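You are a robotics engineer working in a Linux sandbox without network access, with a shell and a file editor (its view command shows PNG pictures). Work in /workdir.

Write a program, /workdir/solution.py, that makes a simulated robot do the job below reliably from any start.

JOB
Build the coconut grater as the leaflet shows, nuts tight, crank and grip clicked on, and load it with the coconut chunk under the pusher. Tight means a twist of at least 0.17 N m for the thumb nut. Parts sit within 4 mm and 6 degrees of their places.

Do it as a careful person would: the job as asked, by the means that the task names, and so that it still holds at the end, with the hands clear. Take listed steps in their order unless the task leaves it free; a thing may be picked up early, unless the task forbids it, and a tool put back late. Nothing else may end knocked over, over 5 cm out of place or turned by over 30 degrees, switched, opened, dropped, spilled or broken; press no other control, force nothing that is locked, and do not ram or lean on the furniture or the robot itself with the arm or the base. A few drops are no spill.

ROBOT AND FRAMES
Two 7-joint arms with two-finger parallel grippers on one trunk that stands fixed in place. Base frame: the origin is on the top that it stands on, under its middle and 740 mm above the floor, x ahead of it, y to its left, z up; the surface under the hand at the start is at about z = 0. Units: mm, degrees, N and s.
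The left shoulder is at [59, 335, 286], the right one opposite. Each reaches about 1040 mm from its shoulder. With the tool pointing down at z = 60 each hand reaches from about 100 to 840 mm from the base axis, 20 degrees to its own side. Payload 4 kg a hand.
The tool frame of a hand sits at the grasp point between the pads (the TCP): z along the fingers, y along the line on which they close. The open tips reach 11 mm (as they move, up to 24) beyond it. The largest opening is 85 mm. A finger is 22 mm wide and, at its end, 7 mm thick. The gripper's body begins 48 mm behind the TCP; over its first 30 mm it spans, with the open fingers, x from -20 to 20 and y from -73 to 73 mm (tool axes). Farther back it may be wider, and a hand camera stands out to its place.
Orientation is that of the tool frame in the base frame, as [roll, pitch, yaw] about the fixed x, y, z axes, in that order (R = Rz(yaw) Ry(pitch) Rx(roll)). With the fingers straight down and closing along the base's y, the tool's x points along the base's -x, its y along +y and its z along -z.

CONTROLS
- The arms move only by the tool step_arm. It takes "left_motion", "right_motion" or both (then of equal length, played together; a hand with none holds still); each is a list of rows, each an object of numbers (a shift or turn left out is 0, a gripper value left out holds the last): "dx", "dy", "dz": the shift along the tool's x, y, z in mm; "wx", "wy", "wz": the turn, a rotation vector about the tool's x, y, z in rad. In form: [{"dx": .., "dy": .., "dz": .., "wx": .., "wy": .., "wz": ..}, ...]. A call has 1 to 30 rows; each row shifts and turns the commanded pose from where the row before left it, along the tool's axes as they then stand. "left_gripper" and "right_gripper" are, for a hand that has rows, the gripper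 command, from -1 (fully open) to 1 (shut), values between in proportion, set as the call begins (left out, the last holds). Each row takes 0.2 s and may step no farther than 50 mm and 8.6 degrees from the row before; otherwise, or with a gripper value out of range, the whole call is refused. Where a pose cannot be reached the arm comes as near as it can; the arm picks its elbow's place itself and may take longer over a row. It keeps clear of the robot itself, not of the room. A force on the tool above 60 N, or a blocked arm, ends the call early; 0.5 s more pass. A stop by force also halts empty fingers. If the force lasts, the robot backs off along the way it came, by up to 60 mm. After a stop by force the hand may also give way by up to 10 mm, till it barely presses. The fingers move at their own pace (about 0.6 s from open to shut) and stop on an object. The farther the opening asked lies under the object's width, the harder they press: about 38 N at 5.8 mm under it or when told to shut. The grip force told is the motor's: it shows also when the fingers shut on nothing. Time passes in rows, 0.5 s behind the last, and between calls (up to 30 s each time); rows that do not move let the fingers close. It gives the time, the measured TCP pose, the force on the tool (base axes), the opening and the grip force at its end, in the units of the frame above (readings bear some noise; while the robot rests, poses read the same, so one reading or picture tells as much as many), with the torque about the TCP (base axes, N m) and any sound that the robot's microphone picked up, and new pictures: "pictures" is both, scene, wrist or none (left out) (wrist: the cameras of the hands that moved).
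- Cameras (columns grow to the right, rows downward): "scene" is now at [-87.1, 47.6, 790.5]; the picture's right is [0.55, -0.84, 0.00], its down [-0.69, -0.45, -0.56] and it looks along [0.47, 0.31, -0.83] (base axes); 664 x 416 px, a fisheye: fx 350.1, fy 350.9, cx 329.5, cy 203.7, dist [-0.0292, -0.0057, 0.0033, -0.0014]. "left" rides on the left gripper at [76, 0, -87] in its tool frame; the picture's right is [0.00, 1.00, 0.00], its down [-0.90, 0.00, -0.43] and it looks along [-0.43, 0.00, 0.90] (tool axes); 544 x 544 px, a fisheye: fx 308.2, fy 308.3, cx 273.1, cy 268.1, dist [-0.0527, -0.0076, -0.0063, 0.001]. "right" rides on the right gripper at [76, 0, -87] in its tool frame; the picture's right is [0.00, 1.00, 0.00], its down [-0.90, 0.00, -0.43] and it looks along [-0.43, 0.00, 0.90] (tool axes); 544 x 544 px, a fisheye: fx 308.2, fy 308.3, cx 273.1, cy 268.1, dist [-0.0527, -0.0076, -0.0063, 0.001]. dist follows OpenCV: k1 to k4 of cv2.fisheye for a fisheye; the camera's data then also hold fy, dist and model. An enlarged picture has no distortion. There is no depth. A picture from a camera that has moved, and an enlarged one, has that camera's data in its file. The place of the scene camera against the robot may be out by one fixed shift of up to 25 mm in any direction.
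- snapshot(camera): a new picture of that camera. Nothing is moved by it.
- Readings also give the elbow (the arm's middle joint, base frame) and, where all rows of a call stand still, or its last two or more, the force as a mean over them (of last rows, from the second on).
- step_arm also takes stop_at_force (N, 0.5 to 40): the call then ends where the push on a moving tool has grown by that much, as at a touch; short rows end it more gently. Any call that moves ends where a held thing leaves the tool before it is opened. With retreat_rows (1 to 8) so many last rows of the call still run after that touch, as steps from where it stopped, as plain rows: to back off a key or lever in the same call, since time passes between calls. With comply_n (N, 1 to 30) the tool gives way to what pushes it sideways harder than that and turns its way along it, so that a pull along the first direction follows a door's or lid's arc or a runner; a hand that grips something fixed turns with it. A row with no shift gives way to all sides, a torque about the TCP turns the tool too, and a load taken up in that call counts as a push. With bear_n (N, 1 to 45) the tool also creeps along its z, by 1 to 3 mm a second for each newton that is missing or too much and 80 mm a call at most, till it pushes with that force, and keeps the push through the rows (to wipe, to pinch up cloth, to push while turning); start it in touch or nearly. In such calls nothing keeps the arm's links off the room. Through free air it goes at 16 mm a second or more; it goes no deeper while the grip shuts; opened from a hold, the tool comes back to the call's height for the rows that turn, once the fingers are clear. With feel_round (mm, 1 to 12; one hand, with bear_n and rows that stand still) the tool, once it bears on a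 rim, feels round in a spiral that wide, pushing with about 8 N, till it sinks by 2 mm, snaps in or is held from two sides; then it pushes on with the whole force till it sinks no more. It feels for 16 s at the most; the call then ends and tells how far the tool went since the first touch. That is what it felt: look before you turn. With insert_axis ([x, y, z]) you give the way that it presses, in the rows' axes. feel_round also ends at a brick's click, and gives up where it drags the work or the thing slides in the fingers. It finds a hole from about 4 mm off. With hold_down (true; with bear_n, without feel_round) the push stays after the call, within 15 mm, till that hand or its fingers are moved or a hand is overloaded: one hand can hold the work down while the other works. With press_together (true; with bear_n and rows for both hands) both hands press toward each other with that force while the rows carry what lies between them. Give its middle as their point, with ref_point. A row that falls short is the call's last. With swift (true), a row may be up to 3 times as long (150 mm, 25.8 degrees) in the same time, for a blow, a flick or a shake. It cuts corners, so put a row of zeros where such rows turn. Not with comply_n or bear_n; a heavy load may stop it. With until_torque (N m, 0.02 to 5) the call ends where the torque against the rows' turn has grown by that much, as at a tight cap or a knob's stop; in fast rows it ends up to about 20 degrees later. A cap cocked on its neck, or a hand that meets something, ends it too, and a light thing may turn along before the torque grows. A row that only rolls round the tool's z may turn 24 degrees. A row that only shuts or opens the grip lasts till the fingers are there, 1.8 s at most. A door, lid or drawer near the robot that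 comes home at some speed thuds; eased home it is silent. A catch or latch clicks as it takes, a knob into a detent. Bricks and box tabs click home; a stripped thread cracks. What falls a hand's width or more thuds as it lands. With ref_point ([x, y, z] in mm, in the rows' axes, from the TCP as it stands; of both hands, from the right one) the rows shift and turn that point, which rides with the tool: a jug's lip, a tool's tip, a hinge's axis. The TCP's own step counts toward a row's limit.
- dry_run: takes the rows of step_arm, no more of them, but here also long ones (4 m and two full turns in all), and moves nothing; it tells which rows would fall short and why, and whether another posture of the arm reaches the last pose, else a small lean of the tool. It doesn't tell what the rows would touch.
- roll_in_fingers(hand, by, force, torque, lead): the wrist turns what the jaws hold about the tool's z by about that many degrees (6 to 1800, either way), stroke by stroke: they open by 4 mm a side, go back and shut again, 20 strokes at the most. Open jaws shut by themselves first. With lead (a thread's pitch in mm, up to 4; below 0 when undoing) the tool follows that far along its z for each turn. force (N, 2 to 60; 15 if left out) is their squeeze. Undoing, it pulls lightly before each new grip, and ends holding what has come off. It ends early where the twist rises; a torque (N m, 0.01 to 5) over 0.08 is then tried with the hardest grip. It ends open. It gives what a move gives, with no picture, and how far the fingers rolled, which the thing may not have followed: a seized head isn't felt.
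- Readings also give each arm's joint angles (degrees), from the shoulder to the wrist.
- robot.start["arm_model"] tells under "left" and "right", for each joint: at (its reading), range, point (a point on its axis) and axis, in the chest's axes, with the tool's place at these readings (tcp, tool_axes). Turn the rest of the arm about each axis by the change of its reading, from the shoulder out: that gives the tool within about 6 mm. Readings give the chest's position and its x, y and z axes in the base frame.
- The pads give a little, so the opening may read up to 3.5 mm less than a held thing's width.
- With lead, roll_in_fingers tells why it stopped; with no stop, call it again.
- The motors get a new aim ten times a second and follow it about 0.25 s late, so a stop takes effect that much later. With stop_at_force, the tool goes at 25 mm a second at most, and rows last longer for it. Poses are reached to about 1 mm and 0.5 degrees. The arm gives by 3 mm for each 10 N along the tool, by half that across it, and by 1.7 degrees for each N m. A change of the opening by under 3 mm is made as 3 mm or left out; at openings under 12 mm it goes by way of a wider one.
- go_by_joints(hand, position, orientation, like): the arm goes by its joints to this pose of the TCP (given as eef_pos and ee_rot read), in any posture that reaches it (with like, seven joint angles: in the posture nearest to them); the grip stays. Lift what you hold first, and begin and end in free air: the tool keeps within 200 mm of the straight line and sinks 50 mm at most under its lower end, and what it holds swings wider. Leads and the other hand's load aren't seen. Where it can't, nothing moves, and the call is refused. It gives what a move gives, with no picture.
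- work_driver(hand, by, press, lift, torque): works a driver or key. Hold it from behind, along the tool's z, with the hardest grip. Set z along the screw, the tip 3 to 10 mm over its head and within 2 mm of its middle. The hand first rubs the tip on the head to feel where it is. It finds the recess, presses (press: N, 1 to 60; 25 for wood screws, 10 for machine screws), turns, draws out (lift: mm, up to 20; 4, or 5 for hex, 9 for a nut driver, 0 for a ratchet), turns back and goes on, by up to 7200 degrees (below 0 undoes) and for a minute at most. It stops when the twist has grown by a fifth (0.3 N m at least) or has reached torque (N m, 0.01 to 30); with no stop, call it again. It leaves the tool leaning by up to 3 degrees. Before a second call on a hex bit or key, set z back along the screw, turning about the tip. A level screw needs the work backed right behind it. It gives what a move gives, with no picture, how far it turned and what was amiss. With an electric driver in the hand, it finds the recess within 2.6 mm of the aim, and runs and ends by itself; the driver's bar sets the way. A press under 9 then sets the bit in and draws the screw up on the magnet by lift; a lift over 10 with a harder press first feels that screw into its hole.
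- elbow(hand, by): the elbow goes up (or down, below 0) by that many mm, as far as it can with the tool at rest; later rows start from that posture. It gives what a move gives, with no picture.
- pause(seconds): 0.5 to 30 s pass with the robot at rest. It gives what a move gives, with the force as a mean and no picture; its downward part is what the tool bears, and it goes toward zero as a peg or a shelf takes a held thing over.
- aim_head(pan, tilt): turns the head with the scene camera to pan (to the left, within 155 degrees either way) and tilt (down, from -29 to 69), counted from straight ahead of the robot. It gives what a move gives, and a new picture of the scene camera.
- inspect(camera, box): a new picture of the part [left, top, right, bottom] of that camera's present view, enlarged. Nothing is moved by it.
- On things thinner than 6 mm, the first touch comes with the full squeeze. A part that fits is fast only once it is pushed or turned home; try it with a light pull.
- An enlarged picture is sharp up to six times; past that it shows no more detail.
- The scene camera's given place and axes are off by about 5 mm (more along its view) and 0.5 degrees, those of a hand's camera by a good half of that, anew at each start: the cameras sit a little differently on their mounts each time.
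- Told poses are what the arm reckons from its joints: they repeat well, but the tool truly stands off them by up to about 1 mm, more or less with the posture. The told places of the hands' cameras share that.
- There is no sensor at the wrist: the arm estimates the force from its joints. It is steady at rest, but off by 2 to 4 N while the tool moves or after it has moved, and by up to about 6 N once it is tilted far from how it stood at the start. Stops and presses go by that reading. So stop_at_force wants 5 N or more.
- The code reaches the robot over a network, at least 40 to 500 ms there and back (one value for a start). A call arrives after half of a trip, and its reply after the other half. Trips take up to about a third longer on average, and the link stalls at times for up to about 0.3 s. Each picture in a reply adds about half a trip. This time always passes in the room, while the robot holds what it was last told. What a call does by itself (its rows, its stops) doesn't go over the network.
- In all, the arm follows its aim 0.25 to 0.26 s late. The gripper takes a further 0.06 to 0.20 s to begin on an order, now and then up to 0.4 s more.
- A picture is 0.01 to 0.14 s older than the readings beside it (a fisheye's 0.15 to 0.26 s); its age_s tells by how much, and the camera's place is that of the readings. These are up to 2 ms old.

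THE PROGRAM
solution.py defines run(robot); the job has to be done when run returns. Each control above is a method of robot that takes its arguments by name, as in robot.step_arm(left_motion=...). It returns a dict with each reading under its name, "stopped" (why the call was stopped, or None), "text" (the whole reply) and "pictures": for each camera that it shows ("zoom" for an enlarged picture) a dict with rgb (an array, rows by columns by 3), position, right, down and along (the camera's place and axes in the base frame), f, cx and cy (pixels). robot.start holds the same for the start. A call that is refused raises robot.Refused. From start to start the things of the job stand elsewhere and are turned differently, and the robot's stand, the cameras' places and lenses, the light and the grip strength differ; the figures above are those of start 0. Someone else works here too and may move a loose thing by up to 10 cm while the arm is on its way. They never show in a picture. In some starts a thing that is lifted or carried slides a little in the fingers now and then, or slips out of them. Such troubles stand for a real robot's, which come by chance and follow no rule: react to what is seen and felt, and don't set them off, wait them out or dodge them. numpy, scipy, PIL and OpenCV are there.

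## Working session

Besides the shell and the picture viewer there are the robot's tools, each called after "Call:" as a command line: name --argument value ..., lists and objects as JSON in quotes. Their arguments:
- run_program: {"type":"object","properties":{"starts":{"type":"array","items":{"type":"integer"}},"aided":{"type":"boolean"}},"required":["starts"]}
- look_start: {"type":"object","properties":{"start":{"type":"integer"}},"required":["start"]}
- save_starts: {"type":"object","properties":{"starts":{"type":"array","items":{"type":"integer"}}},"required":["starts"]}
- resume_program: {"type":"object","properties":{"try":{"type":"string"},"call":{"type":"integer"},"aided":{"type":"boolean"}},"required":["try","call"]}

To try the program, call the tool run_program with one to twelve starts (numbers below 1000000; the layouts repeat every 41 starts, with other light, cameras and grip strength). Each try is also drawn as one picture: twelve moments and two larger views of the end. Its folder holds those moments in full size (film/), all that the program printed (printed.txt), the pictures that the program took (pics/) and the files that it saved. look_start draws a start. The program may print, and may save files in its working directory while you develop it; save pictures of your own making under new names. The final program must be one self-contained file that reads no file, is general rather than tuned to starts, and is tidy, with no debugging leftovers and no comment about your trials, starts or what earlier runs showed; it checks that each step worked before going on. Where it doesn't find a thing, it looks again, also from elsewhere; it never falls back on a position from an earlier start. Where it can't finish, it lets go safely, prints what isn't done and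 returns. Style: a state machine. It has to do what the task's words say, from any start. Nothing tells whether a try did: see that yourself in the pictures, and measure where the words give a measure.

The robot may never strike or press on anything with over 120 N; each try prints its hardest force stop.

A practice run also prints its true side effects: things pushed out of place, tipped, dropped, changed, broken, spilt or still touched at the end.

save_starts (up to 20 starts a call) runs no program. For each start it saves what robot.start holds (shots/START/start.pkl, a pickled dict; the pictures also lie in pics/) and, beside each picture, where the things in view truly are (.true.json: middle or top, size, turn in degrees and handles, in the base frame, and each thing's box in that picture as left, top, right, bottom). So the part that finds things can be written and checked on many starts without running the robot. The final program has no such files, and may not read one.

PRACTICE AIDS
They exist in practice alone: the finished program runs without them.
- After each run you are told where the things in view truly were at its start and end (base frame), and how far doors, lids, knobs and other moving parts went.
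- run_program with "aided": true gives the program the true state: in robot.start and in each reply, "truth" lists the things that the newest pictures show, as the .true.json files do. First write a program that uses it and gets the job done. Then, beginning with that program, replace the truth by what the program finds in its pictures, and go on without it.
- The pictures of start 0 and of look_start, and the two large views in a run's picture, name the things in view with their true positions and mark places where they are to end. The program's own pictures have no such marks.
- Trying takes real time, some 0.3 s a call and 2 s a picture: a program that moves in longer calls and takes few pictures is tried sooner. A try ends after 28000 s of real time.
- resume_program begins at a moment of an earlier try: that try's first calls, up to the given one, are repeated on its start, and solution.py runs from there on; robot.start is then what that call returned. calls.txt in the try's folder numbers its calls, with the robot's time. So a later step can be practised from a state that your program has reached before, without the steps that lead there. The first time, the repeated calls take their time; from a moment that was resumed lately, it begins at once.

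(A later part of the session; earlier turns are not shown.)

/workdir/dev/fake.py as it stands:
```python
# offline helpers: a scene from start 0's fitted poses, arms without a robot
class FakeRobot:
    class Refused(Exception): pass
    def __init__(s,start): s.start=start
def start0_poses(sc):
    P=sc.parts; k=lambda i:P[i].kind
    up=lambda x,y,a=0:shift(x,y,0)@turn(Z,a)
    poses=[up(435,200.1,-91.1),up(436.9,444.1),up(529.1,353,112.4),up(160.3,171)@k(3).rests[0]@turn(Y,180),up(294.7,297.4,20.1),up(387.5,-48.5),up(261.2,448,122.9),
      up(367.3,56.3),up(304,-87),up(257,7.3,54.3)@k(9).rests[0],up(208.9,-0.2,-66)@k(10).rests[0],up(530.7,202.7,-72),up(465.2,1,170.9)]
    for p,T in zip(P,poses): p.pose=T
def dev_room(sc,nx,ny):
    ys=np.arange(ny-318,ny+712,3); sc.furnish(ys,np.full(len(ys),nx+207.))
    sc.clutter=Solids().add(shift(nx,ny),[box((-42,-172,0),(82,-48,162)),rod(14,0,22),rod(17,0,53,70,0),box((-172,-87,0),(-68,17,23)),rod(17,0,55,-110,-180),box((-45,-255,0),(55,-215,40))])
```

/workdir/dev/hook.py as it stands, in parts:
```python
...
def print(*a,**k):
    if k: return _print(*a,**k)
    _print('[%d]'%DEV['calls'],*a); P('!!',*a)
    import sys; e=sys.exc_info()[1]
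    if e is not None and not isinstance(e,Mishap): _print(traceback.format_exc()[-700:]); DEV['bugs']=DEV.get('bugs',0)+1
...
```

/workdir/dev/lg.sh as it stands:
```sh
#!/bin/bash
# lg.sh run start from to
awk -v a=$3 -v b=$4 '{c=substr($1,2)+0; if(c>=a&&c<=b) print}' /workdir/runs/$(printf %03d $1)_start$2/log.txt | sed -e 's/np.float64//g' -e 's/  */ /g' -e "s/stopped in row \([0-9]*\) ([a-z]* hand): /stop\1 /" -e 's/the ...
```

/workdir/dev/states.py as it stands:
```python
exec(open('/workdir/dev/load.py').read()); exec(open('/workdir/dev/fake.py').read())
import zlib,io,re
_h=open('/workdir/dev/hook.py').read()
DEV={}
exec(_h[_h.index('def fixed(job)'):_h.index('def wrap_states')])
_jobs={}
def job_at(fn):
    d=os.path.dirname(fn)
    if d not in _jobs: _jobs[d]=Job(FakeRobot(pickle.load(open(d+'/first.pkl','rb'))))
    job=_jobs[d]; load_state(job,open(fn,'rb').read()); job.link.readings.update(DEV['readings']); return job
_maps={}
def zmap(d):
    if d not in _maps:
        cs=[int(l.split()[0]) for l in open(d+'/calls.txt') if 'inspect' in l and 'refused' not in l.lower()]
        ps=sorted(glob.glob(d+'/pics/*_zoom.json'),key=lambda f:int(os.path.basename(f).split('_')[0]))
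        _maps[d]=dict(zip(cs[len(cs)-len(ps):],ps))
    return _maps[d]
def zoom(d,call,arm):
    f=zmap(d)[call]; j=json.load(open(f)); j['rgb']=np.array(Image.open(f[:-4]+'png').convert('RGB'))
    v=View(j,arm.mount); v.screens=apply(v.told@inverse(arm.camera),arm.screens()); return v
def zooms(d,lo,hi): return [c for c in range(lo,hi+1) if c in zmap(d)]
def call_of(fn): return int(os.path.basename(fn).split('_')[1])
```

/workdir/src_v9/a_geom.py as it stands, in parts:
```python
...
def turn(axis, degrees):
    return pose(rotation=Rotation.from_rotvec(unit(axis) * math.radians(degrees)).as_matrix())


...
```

Call:
run_program --starts '[2,16,8,6,1,4,7,9,12,17,18,19]' --aided true

```text
start 2: the program ran to its end; ended at 1377 s after 703 calls; force stops 0; side effects: grater grip is still touched; picture: runs/048_start2/film.png
truly, at the start (base frame, mm): green grater base middle [335.0, 115.0, 23.0], turned -92.0 degrees; white catch bowl middle [425.0, 329.0, 21.0], turned 30.0 degrees; square post middle [245.0, -22.0, 51.0], turned -34.0 degrees; lock pin middle [158.0, 7.0, 9.0], turned 147.0 degrees; drum cradle middle [105.0, 190.0, 35.0], turned 75.0 degrees; grater drum middle [460.0, -39.0, 46.0], turned -50.0 degrees; feed hood middle [235.0, 392.0, 39.0], turned 115.0 degrees; coconut chunk middle [489.0, 81.0, 12.0], turned -65.0 degrees; wooden pusher middle [375.0, -30.0, 35.0], turned 86.0 degrees; thumb nut middle [213.0, 115.0, 12.0], turned -19.0 degrees; thumb nut middle [224.0, 185.0, 12.0], turned 85.0 degrees; grater crank middle [375.0, -136.0, 11.0], turned -114.0 degrees; crank grip middle [463.0, 175.0, 11.0], turned -132.0 degrees; coconut grater leaflet middle [634.0, 130.0, 133.0], turned -90.0 degrees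; rusty cone middle [400.0, -270.0, 26.0], turned -90.0 degrees; brass top nut middle [330.0, -270.0, 11.0], turned -90.0 degrees
truly, at the end (base frame, mm): green grater base middle [335.0, 115.0, 23.0], turned -92.0 degrees; white catch bowl middle [337.0, 149.0, 37.0], turned 29.0 degrees; square post middle [335.0, 76.0, 67.0], turned -91.0 degrees; lock pin middle [325.0, 75.0, 32.0], turned -91.0 degrees; drum cradle middle [334.0, 76.0, 136.0], turned -90.0 degrees; grater drum middle [334.0, 63.0, 151.0], turned -1.0 degrees; feed hood middle [333.0, 75.0, 190.0], turned -90.0 degrees; coconut chunk middle [489.0, 81.0, 12.0], turned -65.0 degrees; wooden pusher middle [375.0, -30.0, 35.0], turned 86.0 degrees; thumb nut middle [278.0, 76.0, 171.0], turned -140.0 degrees; thumb nut middle [390.0, 75.0, 171.0], turned 109.0 degrees; grater crank middle [326.0, 15.0, 118.0], turned 179.0 degrees; crank grip middle [352.0, 9.0, 94.0], turned -154.0 degrees; brass top nut middle [330.0, -270.0, 11.0], turned -90.0 degrees; rusty cone middle [400.0, -270.0, 26.0], turned -90.0 degrees; coconut grater leaflet middle [634.0, 130.0, 133.0], turned -90.0 degrees
[195] grasp: the grater drum is not where it was
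[570] carry: there is no way to carry the crank grip
[583] carry: there is no way to carry the crank grip
[596] carry: there is no way to carry the crank grip
[603] carry: there is no way to carry the crank grip
[616] carry: there is no way to carry the crank grip
[620] carry: there is no way to carry the crank grip
[630] carry: there is no way to carry the crank grip
[637] carry: there is no way to carry the crank grip
[644] carry: there is no way to carry the crank grip
[644] DEV LIMIT
[644] Not done: crank grip, coconut chunk, pusher

start 16: the program ran to its end; ended at 1031 s after 476 calls; force stops 0; side effects: none; picture: runs/048_start16/film.png
truly, at the start (base frame, mm): green grater base middle [410.0, 235.0, 23.0], turned -90.0 degrees; white catch bowl middle [430.0, 493.0, 21.0], turned -9.0 degrees; square post middle [522.0, 207.0, 51.0], turned 174.0 degrees; lock pin middle [297.0, 33.0, 9.0], turned 4.0 degrees; drum cradle middle [253.0, 389.0, 35.0], turned 74.0 degrees; grater drum middle [442.0, 64.0, 46.0], turned 173.0 degrees; feed hood middle [212.0, 487.0, 39.0], turned 93.0 degrees; coconut chunk middle [291.0, 303.0, 12.0], turned 100.0 degrees; wooden pusher middle [252.0, 195.0, 35.0], turned 46.0 degrees; thumb nut middle [224.0, 57.0, 12.0], turned 128.0 degrees; thumb nut middle [244.0, 106.0, 12.0], turned 115.0 degrees; grater crank middle [463.0, -20.0, 11.0], turned 12.0 degrees; crank grip middle [235.0, 291.0, 11.0], turned 174.0 degrees; brass top nut middle [380.0, -120.0, 11.0], turned -90.0 degrees; rusty cone middle [450.0, -120.0, 26.0], turned -90.0 degrees; scrap tin middle [260.0, -155.0, 11.0], turned -90.0 degrees
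truly, at the end (base frame, mm): 
[138] insert: the left arm did not get through
[150] insert: the lock pin stopped 48 mm short of its seat
[406] lift: the left arm did not get through
[475] Not done: thumb nut, crank, crank grip, coconut chunk, pusher

start 8: the program ran to its end; ended at 1395 s after 695 calls; force stops 0; side effects: none; picture: runs/048_start8/film.png
truly, at the start (base frame, mm): green grater base middle [420.0, 145.0, 23.0], turned -90.0 degrees; white catch bowl middle [469.0, 405.0, 21.0], turned -120.0 degrees; square post middle [462.0, -20.0, 51.0], turned -162.0 degrees; lock pin middle [533.0, 126.0, 9.0], turned 145.0 degrees; drum cradle middle [107.0, 108.0, 35.0], turned -31.0 degrees; grater drum middle [258.0, 169.0, 46.0], turned 100.0 degrees; feed hood middle [264.0, 398.0, 39.0], turned -48.0 degrees; coconut chunk middle [248.0, -90.0, 12.0], turned -131.0 degrees; wooden pusher middle [342.0, -12.0, 35.0], turned -44.0 degrees; thumb nut middle [129.0, -20.0, 12.0], turned -110.0 degrees; thumb nut middle [304.0, 260.0, 12.0], turned -108.0 degrees; grater crank middle [448.0, -96.0, 11.0], turned -21.0 degrees; crank grip middle [181.0, -87.0, 11.0], turned 120.0 degrees; rusty cone middle [450.0, -220.0, 26.0], turned -90.0 degrees; brass top nut middle [380.0, -220.0, 11.0], turned -90.0 degrees; coconut grater leaflet middle [677.0, 160.0, 133.0], turned -90.0 degrees
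truly, at the end (base frame, mm): green grater base middle [420.0, 145.0, 23.0], turned -90.0 degrees; white catch bowl middle [422.0, 178.0, 37.0], turned -119.0 degrees; square post middle [421.0, 106.0, 67.0], turned -90.0 degrees; lock pin middle [411.0, 105.0, 32.0], turned -89.0 degrees; drum cradle middle [421.0, 106.0, 136.0], turned -90.0 degrees; grater drum middle [421.0, 95.0, 151.0], turned 0.0 degrees; feed hood middle [420.0, 105.0, 190.0], turned -90.0 degrees; wooden pusher middle [422.0, 104.0, 234.0], turned 0.0 degrees; thumb nut middle [365.0, 106.0, 171.0], turned 176.0 degrees; thumb nut middle [477.0, 106.0, 171.0], turned -55.0 degrees; grater crank middle [420.0, 47.0, 117.0], turned 163.0 degrees; crank grip middle [419.0, 31.0, 82.0], turned -2.0 degrees
[92] grasp: the catch bowl is not where it was
[164] insert: the lock pin stopped 11 mm short of its seat
[694] The grater is built and loaded.

start 6: the program ran to its end; ended at 1461 s after 707 calls; force stops 0; side effects: none; picture: runs/048_start6/film.png
truly, at the start (base frame, mm): green grater base middle [482.0, 176.0, 23.0], turned -87.0 degrees; white catch bowl middle [434.0, 438.0, 21.0], turned -84.0 degrees; square post middle [322.0, 195.0, 51.0], turned 164.0 degrees; lock pin middle [240.0, 60.0, 9.0], turned 45.0 degrees; drum cradle middle [413.0, 336.0, 35.0], turned -86.0 degrees; grater drum middle [533.0, -13.0, 46.0], turned -34.0 degrees; feed hood middle [192.0, 428.0, 39.0], turned 64.0 degrees; coconut chunk middle [381.0, 31.0, 12.0], turned -48.0 degrees; wooden pusher middle [315.0, 85.0, 35.0], turned 164.0 degrees; thumb nut middle [179.0, 188.0, 12.0], turned 164.0 degrees; thumb nut middle [237.0, -80.0, 12.0], turned 52.0 degrees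; grater crank middle [456.0, -69.0, 11.0], turned -99.0 degrees; crank grip middle [379.0, -104.0, 11.0], turned -162.0 degrees; rusty cone middle [450.0, -220.0, 26.0], turned -90.0 degrees; brass top nut middle [380.0, -220.0, 11.0], turned -90.0 degrees; scrap tin middle [260.0, -255.0, 11.0], turned -90.0 degrees
truly, at the end (base frame, mm): green grater base middle [482.0, 176.0, 23.0], turned -87.0 degrees; white catch bowl middle [481.0, 209.0, 37.0], turned -21.0 degrees; square post middle [485.0, 136.0, 67.0], turned -88.0 degrees; lock pin middle [475.0, 135.0, 32.0], turned -87.0 degrees; drum cradle middle [485.0, 136.0, 136.0], turned -88.0 degrees; grater drum middle [485.0, 123.0, 151.0], turned 3.0 degrees; feed hood middle [484.0, 135.0, 190.0], turned -88.0 degrees; coconut chunk middle [487.0, 131.0, 188.0], turned -87.0 degrees; wooden pusher middle [486.0, 134.0, 234.0], turned -178.0 degrees; thumb nut middle [429.0, 134.0, 171.0], turned 61.0 degrees; thumb nut middle [541.0, 139.0, 171.0], turned 167.0 degrees; grater crank middle [486.0, 75.0, 117.0], turned 164.0 degrees; crank grip middle [486.0, 59.0, 82.0], turned 1.0 degrees
[536] lift: the right arm did not get through
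[616] insert: the crank grip stopped 18 mm short of its seat
[706] The grater is built and loaded.

start 1: the program ran to its end; ended at 1327 s after 645 calls; force stops 0; side effects: none; picture: runs/048_start1/film.png
truly, at the start (base frame, mm): green grater base middle [414.0, 63.0, 23.0], turned -166.0 degrees; white catch bowl middle [353.0, 243.0, 21.0], turned -175.0 degrees; square post middle [300.0, 346.0, 51.0], turned 13.0 degrees; lock pin middle [151.0, -42.0, 9.0], turned -177.0 degrees; drum cradle middle [181.0, 214.0, 35.0], turned 38.0 degrees; grater drum middle [355.0, -92.0, 46.0], turned -169.0 degrees; feed hood middle [245.0, 20.0, 39.0], turned -170.0 degrees; coconut chunk middle [250.0, 387.0, 12.0], turned 4.0 degrees; wooden pusher middle [123.0, -185.0, 35.0], turned -170.0 degrees; thumb nut middle [200.0, -121.0, 12.0], turned -80.0 degrees; thumb nut middle [471.0, -165.0, 12.0], turned -122.0 degrees; grater crank middle [384.0, -192.0, 11.0], turned -64.0 degrees; crank grip middle [456.0, 214.0, 11.0], turned 84.0 degrees; coconut grater leaflet middle [634.0, 130.0, 133.0], turned -90.0 degrees; rusty cone middle [400.0, -270.0, 26.0], turned -90.0 degrees; brass top nut middle [330.0, -270.0, 11.0], turned -90.0 degrees
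truly, at the end (base frame, mm): green grater base middle [414.0, 63.0, 23.0], turned -166.0 degrees; white catch bowl middle [447.0, 71.0, 37.0], turned -161.0 degrees; square post middle [375.0, 53.0, 67.0], turned -166.0 degrees; lock pin middle [373.0, 62.0, 32.0], turned -167.0 degrees; drum cradle middle [376.0, 53.0, 136.0], turned -166.0 degrees; grater drum middle [362.0, 50.0, 151.0], turned 103.0 degrees; feed hood middle [375.0, 53.0, 190.0], turned -166.0 degrees; coconut chunk middle [374.0, 51.0, 187.0], turned 15.0 degrees; wooden pusher middle [374.0, 54.0, 234.0], turned -166.0 degrees; thumb nut middle [362.0, 107.0, 171.0], turned -104.0 degrees; thumb nut middle [389.0, -2.0, 171.0], turned -69.0 degrees; grater crank middle [316.0, 38.0, 117.0], turned 90.0 degrees; crank grip middle [300.0, 35.0, 82.0], turned 107.0 degrees
[88] grasp: the catch bowl is not where it was
[544] carry: there is no way to carry the crank grip
[545] carry: there is no way to carry the crank grip
[546] carry: there is no way to carry the crank grip
[547] carry: there is no way to carry the crank grip
[548] carry: there is no way to carry the crank grip
[549] carry: there is no way to carry the crank grip
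[550] carry: there is no way to carry the crank grip
[644] The grater is built and loaded.

start 4: the program ran to its end; ended at 1536 s after 662 calls; force stops 0; side effects: none; picture: runs/048_start4/film.png
truly, at the start (base frame, mm): green grater base middle [380.0, 103.0, 23.0], turned -99.0 degrees; white catch bowl middle [443.0, 368.0, 21.0], turned -52.0 degrees; square post middle [492.0, 186.0, 51.0], turned 59.0 degrees; lock pin middle [113.0, 11.0, 9.0], turned 125.0 degrees; drum cradle middle [220.0, 270.0, 35.0], turned -57.0 degrees; grater drum middle [477.0, -56.0, 46.0], turned 115.0 degrees; feed hood middle [295.0, 450.0, 39.0], turned 88.0 degrees; coconut chunk middle [386.0, 262.0, 12.0], turned -153.0 degrees; wooden pusher middle [198.0, 46.0, 35.0], turned 12.0 degrees; thumb nut middle [173.0, 109.0, 12.0], turned -69.0 degrees; thumb nut middle [272.0, -161.0, 12.0], turned -31.0 degrees; grater crank middle [362.0, -114.0, 11.0], turned 123.0 degrees; crank grip middle [194.0, -149.0, 11.0], turned 92.0 degrees; rusty cone middle [400.0, -220.0, 26.0], turned -90.0 degrees; brass top nut middle [330.0, -220.0, 11.0], turned -90.0 degrees; coconut grater leaflet middle [634.0, 180.0, 133.0], turned -90.0 degrees
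truly, at the end (base frame, mm): green grater base middle [380.0, 103.0, 23.0], turned -99.0 degrees; white catch bowl middle [385.0, 136.0, 37.0], turned -32.0 degrees; square post middle [375.0, 64.0, 67.0], turned 81.0 degrees; lock pin middle [365.0, 65.0, 32.0], turned -98.0 degrees; drum cradle middle [375.0, 64.0, 136.0], turned -99.0 degrees; grater drum middle [373.0, 51.0, 150.0], turned 171.0 degrees; feed hood middle [374.0, 64.0, 190.0], turned -99.0 degrees; coconut chunk middle [376.0, 63.0, 187.0], turned 171.0 degrees; wooden pusher middle [375.0, 64.0, 234.0], turned 81.0 degrees; thumb nut middle [320.0, 73.0, 171.0], turned 147.0 degrees; thumb nut middle [430.0, 55.0, 171.0], turned -35.0 degrees; grater crank middle [363.0, 4.0, 117.0], turned 169.0 degrees; crank grip middle [358.0, -11.0, 82.0], turned -10.0 degrees
[661] The grater is built and loaded.

start 7: the program ran to its end; ended at 1405 s after 717 calls; force stops 0; side effects: none; picture: runs/048_start7/film.png
truly, at the start (base frame, mm): green grater base middle [424.0, 295.0, 23.0], turned -92.0 degrees; white catch bowl middle [347.0, 577.0, 21.0], turned -54.0 degrees; square post middle [263.0, 319.0, 51.0], turned -142.0 degrees; lock pin middle [363.0, 163.0, 9.0], turned 108.0 degrees; drum cradle middle [510.0, 527.0, 35.0], turned -155.0 degrees; grater drum middle [544.0, 338.0, 46.0], turned 84.0 degrees; feed hood middle [214.0, 467.0, 39.0], turned 153.0 degrees; coconut chunk middle [356.0, 463.0, 12.0], turned -132.0 degrees; wooden pusher middle [493.0, 125.0, 35.0], turned 88.0 degrees; thumb nut middle [385.0, -19.0, 12.0], turned 71.0 degrees; thumb nut middle [267.0, 185.0, 12.0], turned 80.0 degrees; grater crank middle [396.0, 81.0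, 11.0], turned 9.0 degrees; crank grip middle [96.0, 115.0, 11.0], turned -63.0 degrees; rusty cone middle [450.0, -70.0, 26.0], turned -90.0 degrees; brass top nut middle [380.0, -70.0, 11.0], turned -90.0 degrees; pimento mill middle [400.0, -180.0, 81.0], turned -90.0 degrees
truly, at the end (base frame, mm): green grater base middle [424.0, 295.0, 23.0], turned -92.0 degrees; white catch bowl middle [425.0, 329.0, 37.0], turned 6.0 degrees; square post middle [424.0, 255.0, 67.0], turned -92.0 degrees; lock pin middle [414.0, 256.0, 32.0], turned -92.0 degrees; drum cradle middle [424.0, 255.0, 136.0], turned -91.0 degrees; grater drum middle [424.0, 241.0, 150.0], turned 179.0 degrees; feed hood middle [423.0, 255.0, 190.0], turned -91.0 degrees; coconut chunk middle [419.0, 258.0, 187.0], turned 178.0 degrees; wooden pusher middle [424.0, 254.0, 234.0], turned 89.0 degrees; thumb nut middle [368.0, 257.0, 171.0], turned -63.0 degrees; thumb nut middle [480.0, 254.0, 171.0], turned -159.0 degrees; grater crank middle [423.0, 193.0, 117.0], turned 18.0 degrees; crank grip middle [423.0, 177.0, 82.0], turned -2.0 degrees
[145] insert: the lock pin stopped 51 mm short of its seat
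[153] insert: the left arm did not get through
[175] grasp: the lock pin is not where it was
[716] The grater is built and loaded.

start 9: the program ran to its end; ended at 569 s after 249 calls; force stops 0; side effects: none; picture: runs/048_start9/film.png
truly, at the start (base frame, mm): green grater base middle [417.0, 136.0, 23.0], turned -11.0 degrees; white catch bowl middle [446.0, 320.0, 21.0], turned -109.0 degrees; square post middle [245.0, 276.0, 51.0], turned -48.0 degrees; lock pin middle [217.0, -51.0, 9.0], turned -180.0 degrees; drum cradle middle [135.0, 206.0, 35.0], turned 3.0 degrees; grater drum middle [437.0, -180.0, 46.0], turned -152.0 degrees; feed hood middle [260.0, 378.0, 39.0], turned -131.0 degrees; coconut chunk middle [264.0, 23.0, 12.0], turned 111.0 degrees; wooden pusher middle [413.0, -105.0, 35.0], turned -9.0 degrees; thumb nut middle [334.0, -72.0, 12.0], turned 131.0 degrees; thumb nut middle [380.0, 15.0, 12.0], turned 21.0 degrees; grater crank middle [260.0, 173.0, 11.0], turned -103.0 degrees; crank grip middle [283.0, -122.0, 11.0], turned -166.0 degrees; coconut grater leaflet middle [634.0, 130.0, 133.0], turned -90.0 degrees; rusty cone middle [400.0, -270.0, 26.0], turned -90.0 degrees; brass top nut middle [330.0, -270.0, 11.0], turned -90.0 degrees
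truly, at the end (base frame, mm): green grater base middle [390.0, 151.0, 23.0], turned -31.0 degrees; white catch bowl middle [446.0, 320.0, 21.0], turned -109.0 degrees; square post middle [245.0, 276.0, 51.0], turned -48.0 degrees; lock pin middle [217.0, -51.0, 9.0], turned -180.0 degrees; drum cradle middle [135.0, 206.0, 35.0], turned 3.0 degrees; grater drum middle [437.0, -180.0, 46.0], turned -152.0 degrees; feed hood middle [260.0, 378.0, 39.0], turned -131.0 degrees; coconut chunk middle [264.0, 23.0, 12.0], turned 111.0 degrees; wooden pusher middle [413.0, -105.0, 35.0], turned -9.0 degrees; thumb nut middle [334.0, -72.0, 12.0], turned 131.0 degrees; thumb nut middle [380.0, 15.0, 12.0], turned 21.0 degrees; grater crank middle [260.0, 173.0, 11.0], turned -103.0 degrees; crank grip middle [283.0, -122.0, 11.0], turned -166.0 degrees
[248] Not done: catch bowl, post, lock pin, drum cradle, grater drum, feed hood, thumb nut, thumb nut, crank, crank grip, coconut chunk, pusher

start 12: the program ran to its end; ended at 1467 s after 684 calls; force stops 0; side effects: none; picture: runs/048_start12/film.png
truly, at the start (base frame, mm): green grater base middle [427.0, 108.0, 23.0], turned -91.0 degrees; white catch bowl middle [455.0, 369.0, 21.0], turned -97.0 degrees; square post middle [167.0, 254.0, 51.0], turned 115.0 degrees; lock pin middle [237.0, 237.0, 9.0], turned 58.0 degrees; drum cradle middle [400.0, 272.0, 35.0], turned -85.0 degrees; grater drum middle [230.0, 83.0, 46.0], turned 47.0 degrees; feed hood middle [313.0, 383.0, 39.0], turned -94.0 degrees; coconut chunk middle [286.0, 150.0, 12.0], turned -177.0 degrees; wooden pusher middle [544.0, 51.0, 35.0], turned -9.0 degrees; thumb nut middle [329.0, 58.0, 12.0], turned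 -63.0 degrees; thumb nut middle [125.0, 100.0, 12.0], turned -174.0 degrees; grater crank middle [426.0, -93.0, 11.0], turned 77.0 degrees; crank grip middle [305.0, -81.0, 11.0], turned -170.0 degrees; brass top nut middle [380.0, -220.0, 11.0], turned -90.0 degrees; rusty cone middle [450.0, -220.0, 26.0], turned -90.0 degrees; coconut grater leaflet middle [684.0, 180.0, 133.0], turned -90.0 degrees
truly, at the end (base frame, mm): green grater base middle [427.0, 108.0, 23.0], turned -91.0 degrees; white catch bowl middle [430.0, 140.0, 37.0], turned -97.0 degrees; square post middle [427.0, 68.0, 67.0], turned 89.0 degrees; lock pin middle [415.0, 67.0, 32.0], turned -90.0 degrees; drum cradle middle [427.0, 68.0, 136.0], turned -91.0 degrees; grater drum middle [427.0, 57.0, 150.0], turned -1.0 degrees; feed hood middle [427.0, 68.0, 190.0], turned -91.0 degrees; coconut chunk middle [423.0, 71.0, 187.0], turned -180.0 degrees; wooden pusher middle [428.0, 69.0, 234.0], turned -1.0 degrees; thumb nut middle [483.0, 67.0, 171.0], turned -23.0 degrees; thumb nut middle [371.0, 69.0, 171.0], turned 53.0 degrees; grater crank middle [427.0, 9.0, 117.0], turned 7.0 degrees; crank grip middle [427.0, -7.0, 82.0], turned -1.0 degrees
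[132] insert: the post stopped 28 mm short of its seat
[173] grasp: the lock pin is not where it was
[683] The grater is built and loaded.

start 17: the program ran to its end; ended at 1433 s after 679 calls; force stops 0; side effects: none; picture: runs/048_start17/film.png
truly, at the start (base frame, mm): green grater base middle [416.0, 209.0, 23.0], turned -93.0 degrees; white catch bowl middle [412.0, 404.0, 21.0], turned -114.0 degrees; square post middle [276.0, 252.0, 51.0], turned -48.0 degrees; lock pin middle [158.0, 86.0, 9.0], turned 180.0 degrees; drum cradle middle [171.0, 290.0, 35.0], turned -161.0 degrees; grater drum middle [477.0, -35.0, 46.0], turned 49.0 degrees; feed hood middle [228.0, 450.0, 39.0], turned -38.0 degrees; coconut chunk middle [434.0, 65.0, 12.0], turned -28.0 degrees; wooden pusher middle [315.0, 30.0, 35.0], turned -159.0 degrees; thumb nut middle [274.0, 200.0, 12.0], turned -143.0 degrees; thumb nut middle [180.0, -10.0, 12.0], turned 64.0 degrees; grater crank middle [371.0, -95.0, 11.0], turned 131.0 degrees; crank grip middle [286.0, 99.0, 11.0], turned -164.0 degrees; brass top nut middle [380.0, -170.0, 11.0], turned -90.0 degrees; rusty cone middle [450.0, -170.0, 26.0], turned -90.0 degrees; scrap tin middle [260.0, -205.0, 11.0], turned -90.0 degrees
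truly, at the end (base frame, mm): green grater base middle [416.0, 209.0, 23.0], turned -93.0 degrees; white catch bowl middle [417.0, 242.0, 37.0], turned -56.0 degrees; square post middle [415.0, 169.0, 67.0], turned -93.0 degrees; lock pin middle [404.0, 169.0, 32.0], turned -93.0 degrees; drum cradle middle [415.0, 170.0, 136.0], turned -93.0 degrees; grater drum middle [415.0, 158.0, 151.0], turned -175.0 degrees; feed hood middle [415.0, 169.0, 190.0], turned -93.0 degrees; coconut chunk middle [411.0, 171.0, 187.0], turned -93.0 degrees; wooden pusher middle [413.0, 168.0, 234.0], turned 87.0 degrees; thumb nut middle [471.0, 167.0, 171.0], turned -158.0 degrees; thumb nut middle [359.0, 172.0, 171.0], turned 132.0 degrees; grater crank middle [414.0, 110.0, 118.0], turned 2.0 degrees; crank grip middle [414.0, 94.0, 83.0], turned 178.0 degrees
[569] insert: the crank grip stopped 17 mm short of its seat
[590] insert: the crank grip stopped 20 mm short of its seat
[678] The grater is built and loaded.

start 18: the program ran to its end; ended at 616 s after 269 calls; force stops 0; side effects: none; picture: runs/048_start18/film.png
truly, at the start (base frame, mm): green grater base middle [377.0, 198.0, 23.0], turned -89.0 degrees; white catch bowl middle [442.0, 500.0, 21.0], turned 55.0 degrees; square post middle [502.0, 209.0, 51.0], turned 35.0 degrees; lock pin middle [250.0, 157.0, 9.0], turned -111.0 degrees; drum cradle middle [295.0, 354.0, 35.0], turned -87.0 degrees; grater drum middle [504.0, 74.0, 46.0], turned 100.0 degrees; feed hood middle [126.0, 200.0, 39.0], turned -4.0 degrees; coconut chunk middle [271.0, 423.0, 12.0], turned -12.0 degrees; wooden pusher middle [200.0, -49.0, 35.0], turned -148.0 degrees; thumb nut middle [301.0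, -55.0, 12.0], turned -128.0 degrees; thumb nut middle [347.0, 19.0, 12.0], turned 12.0 degrees; grater crank middle [407.0, -34.0, 11.0], turned -109.0 degrees; crank grip middle [257.0, 85.0, 11.0], turned -93.0 degrees; brass top nut middle [380.0, -170.0, 11.0], turned -90.0 degrees; rusty cone middle [450.0, -170.0, 26.0], turned -90.0 degrees; scrap tin middle [260.0, -205.0, 11.0], turned -90.0 degrees
truly, at the end (base frame, mm): green grater base middle [377.0, 198.0, 23.0], turned -89.0 degrees; white catch bowl middle [377.0, 230.0, 37.0], turned 146.0 degrees; square post middle [513.0, 144.0, 14.0], turned -3.0 degrees; lock pin middle [153.0, 38.0, 9.0], turned 135.0 degrees; drum cradle middle [295.0, 354.0, 35.0], turned -87.0 degrees; grater drum middle [506.0, 31.0, 46.0], turned 113.0 degrees; feed hood middle [126.0, 200.0, 39.0], turned -4.0 degrees; coconut chunk middle [271.0, 423.0, 12.0], turned -12.0 degrees; wooden pusher middle [200.0, -49.0, 35.0], turned -148.0 degrees; thumb nut middle [301.0, -55.0, 12.0], turned -128.0 degrees; thumb nut middle [496.0, -71.0, 12.0], turned -18.0 degrees; grater crank middle [458.0, 432.0, 16.0], turned -178.0 degrees; crank grip middle [255.0, 25.0, 11.0], turned 139.0 degrees
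[171] carry: the post has left the fingers
[268] Not done: post, lock pin, drum cradle, grater drum, feed hood, thumb nut, thumb nut, crank, crank grip, coconut chunk, pusher

start 19: the program ran to its end; ended at 1340 s after 571 calls; force stops 0; side effects: grater crank is still touched; picture: runs/048_start19/film.png
truly, at the start (base frame, mm): green grater base middle [245.0, 39.0, 23.0], turned 97.0 degrees; white catch bowl middle [443.0, 308.0, 21.0], turned -83.0 degrees; square post middle [387.0, 118.0, 51.0], turned -104.0 degrees; lock pin middle [279.0, -118.0, 9.0], turned -80.0 degrees; drum cradle middle [333.0, 201.0, 35.0], turned -88.0 degrees; grater drum middle [465.0, -37.0, 46.0], turned 92.0 degrees; feed hood middle [194.0, 344.0, 39.0], turned 108.0 degrees; coconut chunk middle [234.0, 236.0, 12.0], turned -156.0 degrees; wooden pusher middle [106.0, 19.0, 35.0], turned -22.0 degrees; thumb nut middle [90.0, 131.0, 12.0], turned 93.0 degrees; thumb nut middle [493.0, 109.0, 12.0], turned -72.0 degrees; grater crank middle [366.0, -195.0, 11.0], turned -38.0 degrees; crank grip middle [133.0, -168.0, 11.0], turned 116.0 degrees; coconut grater leaflet middle [634.0, 130.0, 133.0], turned -90.0 degrees; rusty cone middle [400.0, -270.0, 26.0], turned -90.0 degrees; brass top nut middle [330.0, -270.0, 11.0], turned -90.0 degrees
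truly, at the end (base frame, mm): green grater base middle [245.0, 40.0, 23.0], turned 97.0 degrees; white catch bowl middle [249.0, 7.0, 37.0], turned 44.0 degrees; square post middle [240.0, 79.0, 67.0], turned -84.0 degrees; lock pin middle [251.0, 80.0, 32.0], turned 96.0 degrees; drum cradle middle [239.0, 80.0, 136.0], turned 94.0 degrees; grater drum middle [238.0, 90.0, 150.0], turned -176.0 degrees; feed hood middle [240.0, 80.0, 190.0], turned 94.0 degrees; coconut chunk middle [234.0, 236.0, 12.0], turned -156.0 degrees; wooden pusher middle [106.0, 19.0, 35.0], turned -22.0 degrees; thumb nut middle [295.0, 84.0, 171.0], turned 24.0 degrees; thumb nut middle [184.0, 75.0, 171.0], turned 6.0 degrees; grater crank middle [165.0, -30.0, 318.0], turned 138.0 degrees; crank grip middle [133.0, -168.0, 11.0], turned 116.0 degrees
[268] insert: the thumb nut stopped 8 mm short of its seat
[505] carry: there is no way to carry the crank
[538] carry: there is no way to carry the crank
[543] carry: there is no way to carry the crank
[544] carry: there is no way to carry the crank
[545] carry: there is no way to carry the crank
[546] carry: there is no way to carry the crank
[547] carry: there is no way to carry the crank
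[548] carry: there is no way to carry the crank
[553] carry: there is no way to carry the crank
[553] DEV LIMIT
[553] Not done: crank, crank grip, coconut chunk, pusher
```

```bash
cd /workdir
for s in 2 16 8 6 1 4 7 12 17 19; do grep PINTEST runs/048_start$s/log.txt | cut -c1-110; done; awk '/PINTEST inserted/{p=1} p{print} /PINTEST rocked/{p=0}' runs/048_start4/log.txt | cut -c1-150; for s in 8 6 1 4 7 12 17; do echo "== $s"; awk '/CLICK crank grip/{p=1} p{print} /RELEASE|RECOVER/{p=0}' runs/048_start$s/log.txt | grep step | cut -c1-130 | tail -n 7| head -6; grep audit runs/048_start$s/log.txt | cut -c14-400; done
```

```text
[152 396s] PINTEST inserted [40.3 -7.6  8. ] t 0 base [335.0, 115.0, 23.0] -92.0
[157 409s] PINTEST rocked [39.3 -7.6  9. ] t 1 base [335.0, 115.0, 23.0] -92.0
[191 455s] PINTEST inserted [40. -8.  9.] t 1 base [410.0, 235.0, 23.0] -90.0
[194 462s] PINTEST rocked [40. -8.  9.] t 1 base [410.0, 235.0, 23.0] -90.0
[202 481s] PINTEST inserted [40. -8.  9.] t 1 base [420.0, 145.0, 23.0] -90.0
[206 491s] PINTEST rocked [39. -8.  8.] t 0 base [420.0, 145.0, 23.0] -90.0
[205 494s] PINTEST inserted [40.6 -8.1  8. ] t 0 base [482.0, 176.0, 23.0] -87.0
[208 501s] PINTEST rocked [39.6 -8.1  8. ] t 0 base [482.0, 176.0, 23.0] -87.0
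[169 432s] PINTEST inserted [39.3 -7.7  8. ] t 0 base [414.0, 63.0, 23.0] -166.0
[173 442s] PINTEST rocked [39.3 -7.7 10. ] t 1 base [414.0, 63.0, 23.0] -166.0
[152 436s] PINTEST inserted [40.7 -7.7  9. ] t 0 base [380.0, 103.0, 23.0] -99.0
[155 443s] PINTEST rocked [39.7 -7.9  8. ] t 0 base [380.0, 103.0, 23.0] -99.0
[207 490s] PINTEST inserted [40.3 -7.6  9. ] t 1 base [424.0, 295.0, 23.0] -92.0
[212 503s] PINTEST rocked [39.3 -7.6  8. ] t 0 base [424.0, 295.0, 23.0] -92.0
[219 543s] PINTEST inserted [40.2 -8.3 10. ] t 1 base [427.0, 108.0, 23.0] -91.0
[220 543s] PINTEST rocked [40.2 -8.3 10. ] t 1 base [427.0, 108.0, 23.0] -91.0
[154 412s] PINTEST inserted [40.5 -7.9  9. ] t 1 base [416.0, 209.0, 23.0] -93.0
[159 425s] PINTEST rocked [39.5 -7.9  9. ] t 1 base [416.0, 209.0, 23.0] -93.0
[159 464s] PINTEST inserted [40.3 -8.  10. ] t 1 base [245.0, 39.0, 23.0] 97.0
[161 468s] PINTEST rocked [39.3 -7.9 10. ] t 1 base [245.0, 40.0, 23.0] 97.0
[152 436s] PINTEST inserted [40.7 -7.7  9. ] t 0 base [380.0, 103.0, 23.0] -99.0
[153 440s]   step left 13 {} [339.2, 68.9, 47.4] F [-7.3, 1.7, -0.1] w 17.9 43.5 
[154 443s]   step left 13 {} [339.3, 69.2, 47.2] F [-9.4, 2.7, 3.2] w 17.9 43.6 
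[155 443s] PINTEST rocked [39.7 -7.9  8. ] t 0 base [380.0, 103.0, 23.0] -99.0
== 8
[634 1298s]   step right 4 {} [428.6, 32.7, 94.4] F [-0.8, -10.6, 4.4] w 20.9 35.8 
[636 1300s]   step right 4 {} [429.0, 34.1, 94.6] F [-1.9, -13.8, 6.8] w 20.9 35.8 ['heard: snap']
[638 1302s]   step right 5 {} [428.0, 32.1, 95.2] F [2.0, 0.1, 3.6] w 20.9 36.2 
udit bowl[0,2,0] y-29 t0 post[-1,1,0] y0 t0 pin[0,-3,0] y1 t3 cradle[-1,1,0] y0 t0 drum[-2,1,1] y90 t90 hood[0,0,1] y0 t0 nut[-1,1,1] y-94 t0 nut[-1,1,1] y35 t0 crank[-2,0,0] y-107 t90 grip[-2,-1,1] y88 t91 chunk[-1,0,1] y-7 t1 pusher[1,2,1] y90 t1
== 6
[641 1345s]   step right 4 {} [487.2, 61.4, 96.7] F [-1.9, -11.2, 2.1] w 20.7 43.7 
[643 1349s]   step right 13 {} [488.3, 62.6, 96.3] F [-0.2, -12.5, 0.9] w 20.7 43.1 
[645 1352s]   step right 13 {} [488.4, 63.8, 96.0] F [-0.2, -13.6, 0.4] w 20.7 44.6 
[647 1356s]   step right 13 {} [488.5, 66.7, 96.1] F [0.0, -14.0, 1.4] w 20.4 43.8 ['heard: snap']
[649 1358s]   step right 7 {} [485.2, 60.9, 96.6] F [0.7, 3.8, -1.0] w 20.1 44.1 
[650 1360s]   step right 7 {'t_force': 35} [487.6, 60.0, 96.4] F [-3.4, 1.4, -0.7] w 20.1 43.8 
udit bowl[0,1,0] y66 t0 post[0,1,1] y-1 t0 pin[1,-3,0] y0 t3 cradle[0,1,0] y-1 t0 drum[1,0,1] y90 t90 hood[1,0,1] y-1 t0 nut[-1,1,1] y148 t0 nut[0,1,1] y-106 t0 crank[1,-1,0] y-109 t90 grip[1,-2,1] y88 t90 chunk[5,3,1] y0 t1 pusher[2,2,1] y-91 t1
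== 1
[573 1196s]   step left 4 {} [306.8, 47.3, 98.5] F [-12.0, -1.0, -3.1] w 19.9 38.5 
[575 1200s]   step left 13 {} [308.3, 47.3, 98.9] F [-11.8, -0.1, -2.4] w 19.9 38.9 
[577 1203s]   step left 13 {} [309.2, 47.7, 98.8] F [-15.1, 0.1, -1.7] w 19.9 39.0 
[579 1206s]   step left 13 {} [310.4, 48.0, 98.6] F [-19.0, -2.9, -2.9] w 19.9 38.6 ['heard: snap']
[581 1209s]   step left 7 {} [302.6, 46.7, 98.9] F [-0.4, 2.5, -3.8] w 19.9 38.6 
[582 1211s]   step left 7 {'t_force': 35} [305.0, 37.4, 98.5] F [-1.0, 4.1, -6.2] w 19.9 38.6 
udit bowl[-1,0,0] y5 t0 post[0,0,0] y0 t0 pin[0,-3,0] y-1 t3 cradle[-1,1,0] y0 t0 drum[1,0,1] y-91 t90 hood[0,0,1] y0 t0 nut[0,1,1] y62 t0 nut[0,1,1] y97 t0 crank[1,1,0] y-104 t90 grip[1,0,1] y-87 t90 chunk[2,2,0] y-179 t2 pusher[1,-1,1] y0 t2
== 4
[599 1421s]   step right 4 {} [360.4, -10.2, 96.2] F [0.5, -8.8, -1.2] w 21.3 44.4 
[601 1423s]   step right 4 {} [361.0, -8.8, 96.1] F [-0.2, -13.7, -0.8] w 21.3 43.8 
[603 1427s]   step right 13 {} [360.8, -7.6, 95.7] F [-0.5, -15.0, -3.3] w 21.3 43.6 ['heard: snap']
[605 1430s]   step right 5 {} [360.1, -12.9, 96.3] F [1.9, -1.0, -3.1] w 21.3 43.0 
[606 1432s]   step right 7 {'t_force': 35} [366.1, -13.3, 96.1] F [0.6, -1.0, -2.8] w 21.3 43.9 
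[607 1433s]   step right 2 {} [365.8, -13.3, 96.0] F [1.0, -1.2, -2.6] w 21.3 42.9 
udit bowl[0,0,0] y67 t0 post[-1,1,0] y-180 t0 pin[0,-3,0] y1 t3 cradle[-1,1,0] y0 t0 drum[0,1,0] y-90 t90 hood[-1,0,1] y0 t0 nut[-1,1,1] y-114 t0 nut[0,1,1] y64 t0 crank[0,-1,0] y-92 t90 grip[0,-4,1] y89 t90 chunk[0,2,0] y-90 t2 pusher[-1,1,1] y-180 t2
== 7
[649 1304s]   step right 4 {} [425.6, 187.9, 96.8] F [0.8, -6.0, 2.2] w 20.1 38.0 
[651 1305s]   step right 4 {} [426.2, 188.6, 96.9] F [-0.3, -10.0, 3.5] w 20.1 37.7 
[653 1307s]   step right 4 {} [426.5, 190.1, 96.8] F [-0.2, -11.3, 4.3] w 20.1 37.8 
[655 1310s]   step right 13 {} [426.5, 191.2, 96.4] F [-1.5, -14.1, 3.8] w 20.1 37.6 
[657 1313s]   step right 13 {} [426.9, 191.5, 96.3] F [-2.4, -18.9, 4.6] w 20.1 37.7 
[659 1316s]   step right 13 {} [427.0, 192.2, 97.2] F [-3.5, -23.7, 7.3] w 20.1 37.7 ['heard: snap']
udit bowl[-1,0,0] y98 t0 post[0,1,1] y0 t0 pin[-1,-3,0] y0 t3 cradle[0,1,0] y1 t0 drum[2,2,0] y-89 t90 hood[0,0,1] y1 t0 nut[0,1,1] y29 t0 nut[-1,1,1] y-67 t0 crank[2,3,0] y110 t90 grip[2,3,1] y90 t90 chunk[-3,-4,0] y-90 t1 pusher[1,1,1] y-179 t1
== 12
[615 1344s]   step right 4 {} [436.4, -3.5, 94.7] F [-2.0, -10.6, 0.8] w 20.5 32.6 
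[617 1346s]   step right 4 {} [436.2, -1.9, 95.3] F [-2.3, -11.5, -0.3] w 20.5 33.1 
[619 1349s]   step right 13 {} [436.7, -0.2, 94.5] F [-1.5, -12.4, -1.2] w 20.2 32.6 
[621 1353s]   step right 13 {} [436.6, 1.3, 94.2] F [-1.6, -14.2, 0.2] w 20.2 32.5 ['heard: snap']
[623 1355s]   step right 6 {} [434.9, -4.3, 94.4] F [0.1, 4.3, 0.9] w 20.2 32.9 
[624 1357s]   step right 7 {'t_force': 35} [432.5, -4.4, 94.2] F [0.9, 3.6, 0.5] w 20.2 32.5 
udit bowl[1,2,0] y-6 t0 post[0,1,0] y-180 t0 pin[1,-5,0] y1 t3 cradle[0,1,0] y0 t0 drum[-1,1,0] y90 t90 hood[0,1,1] y0 t0 nut[0,1,1] y144 t0 nut[0,1,1] y68 t0 crank[-1,2,0] y98 t90 grip[-1,2,1] y90 t90 chunk[-3,-3,0] y-89 t2 pusher[-1,2,1] y90 t2
== 17
[613 1314s]   step right 4 {} [410.4, 94.9, 96.8] F [1.2, -8.1, 0.8] w 20.6 42.4 
[615 1315s]   step right 4 {} [410.7, 95.4, 96.4] F [1.4, -12.7, 2.1] w 20.6 42.9 
[617 1319s]   step right 13 {} [411.0, 97.6, 96.0] F [1.8, -13.2, 0.4] w 20.6 42.7 ['heard: snap']
[619 1320s]   step right 5 {} [410.0, 94.4, 96.6] F [3.7, 3.3, -1.6] w 20.6 42.3 
[620 1323s]   step right 7 {'t_force': 35} [415.5, 94.3, 96.6] F [-0.6, 1.1, -1.8] w 20.6 42.5 
[621 1324s]   step right 2 {} [416.3, 94.4, 96.6] F [0.8, 0.7, -2.1] w 20.6 42.7 
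udit bowl[0,-1,0] y37 t0 post[0,1,0] y0 t0 pin[1,-4,0] y0 t3 cradle[-1,1,0] y0 t0 drum[-1,2,1] y-82 t90 hood[0,1,1] y0 t0 nut[0,1,1] y-135 t0 nut[-1,1,1] y-65 t0 crank[-1,3,1] y95 t90 grip[-1,4,2] y-89 t90 chunk[-2,-3,0] y0 t2 pusher[1,-1,1] y-180 t2
```

```bash
cd /workdir && cat > dev/t48.py <<'EOF'
exec(open('/workdir/dev/states.py').read())
for s in sys.argv[2:]:
    d='/workdir/runs/%s_start%s'%(sys.argv[1],s); out=[]; last=None; B=None
    for fn in sorted(glob.glob(d+'/state_*.pkl'),key=call_of):
        job=job_at(fn); ts=DEV['readings'].get('truth',[])
        p=[t for t in ts if t['name'].endswith('lock pin')]; b=[t for t in ts if t['name'].endswith('grater base')]
        if b: B=b[0]
        if p and B and job.scene.parts[3].fitted:
            y=((np.array(p[0]['centre'])-B['centre'])@turn(Z,B['yaw'])[:3,:3])[1]
            if last is None or abs(y-last)>0.5: out.append('%d %s %s:%.1f'%(call_of(fn),fn.split('_')[-1][:-4],job.part.kind.label.split()[-1],y)); last=y
    print(s,' | '.join(out))
EOF
OMP_NUM_THREADS=1 python3 dev/t48.py 048 12 17 8 6 1 4 7; dev/lg.sh 48 12 217 226 150
```

```text
12 224 VERIFY pin:-10.3 | 415 RELEASE nut:-11.3
17 163 VERIFY pin:-8.9 | 471 RELEASE nut:-9.9
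8 210 VERIFY pin:-8.0 | 397 RELEASE nut:-9.0
6 212 VERIFY pin:-8.1 | 401 RELEASE nut:-9.1
1 177 VERIFY pin:-8.7
4 159 VERIFY pin:-7.9 | 376 RELEASE nut:-8.9
7 216 VERIFY pin:-7.6 | 409 RELEASE nut:-8.6
[217 542s] lag [-0. -0.2 -0. ] -6.3 0.4 deg
[217 542s] step right 24 {'t_force': 8} [385.9, 67.9, 51.4] F [-6.7, -3.2, -1.3] w 18.0 32.6 
[218 543s] lag [-0. -0.1 0.1] -8.9 0.6 deg
[218 543s] RELEASE lock pin 
[219 543s] PINTEST inserted [40.2 -8.3 10. ] t 1 base [427.0, 108.0, 23.0] -91.0
[220 543s] PINTEST rocked [40.2 -8.3 10. ] t 1 base [427.0, 108.0, 23.0] -91.0
[224 551s] VERIFY lock pin 
[225 551s] locate pin 0.69 d[ 1.6 -0.3 1.5] r[-2.8 0.1 -0.8] err[8.1 1. 1.7] y-91.0 t3 #94
[225 551s] CHOOSE 
[225 551s] APPROACH drum cradle 
```

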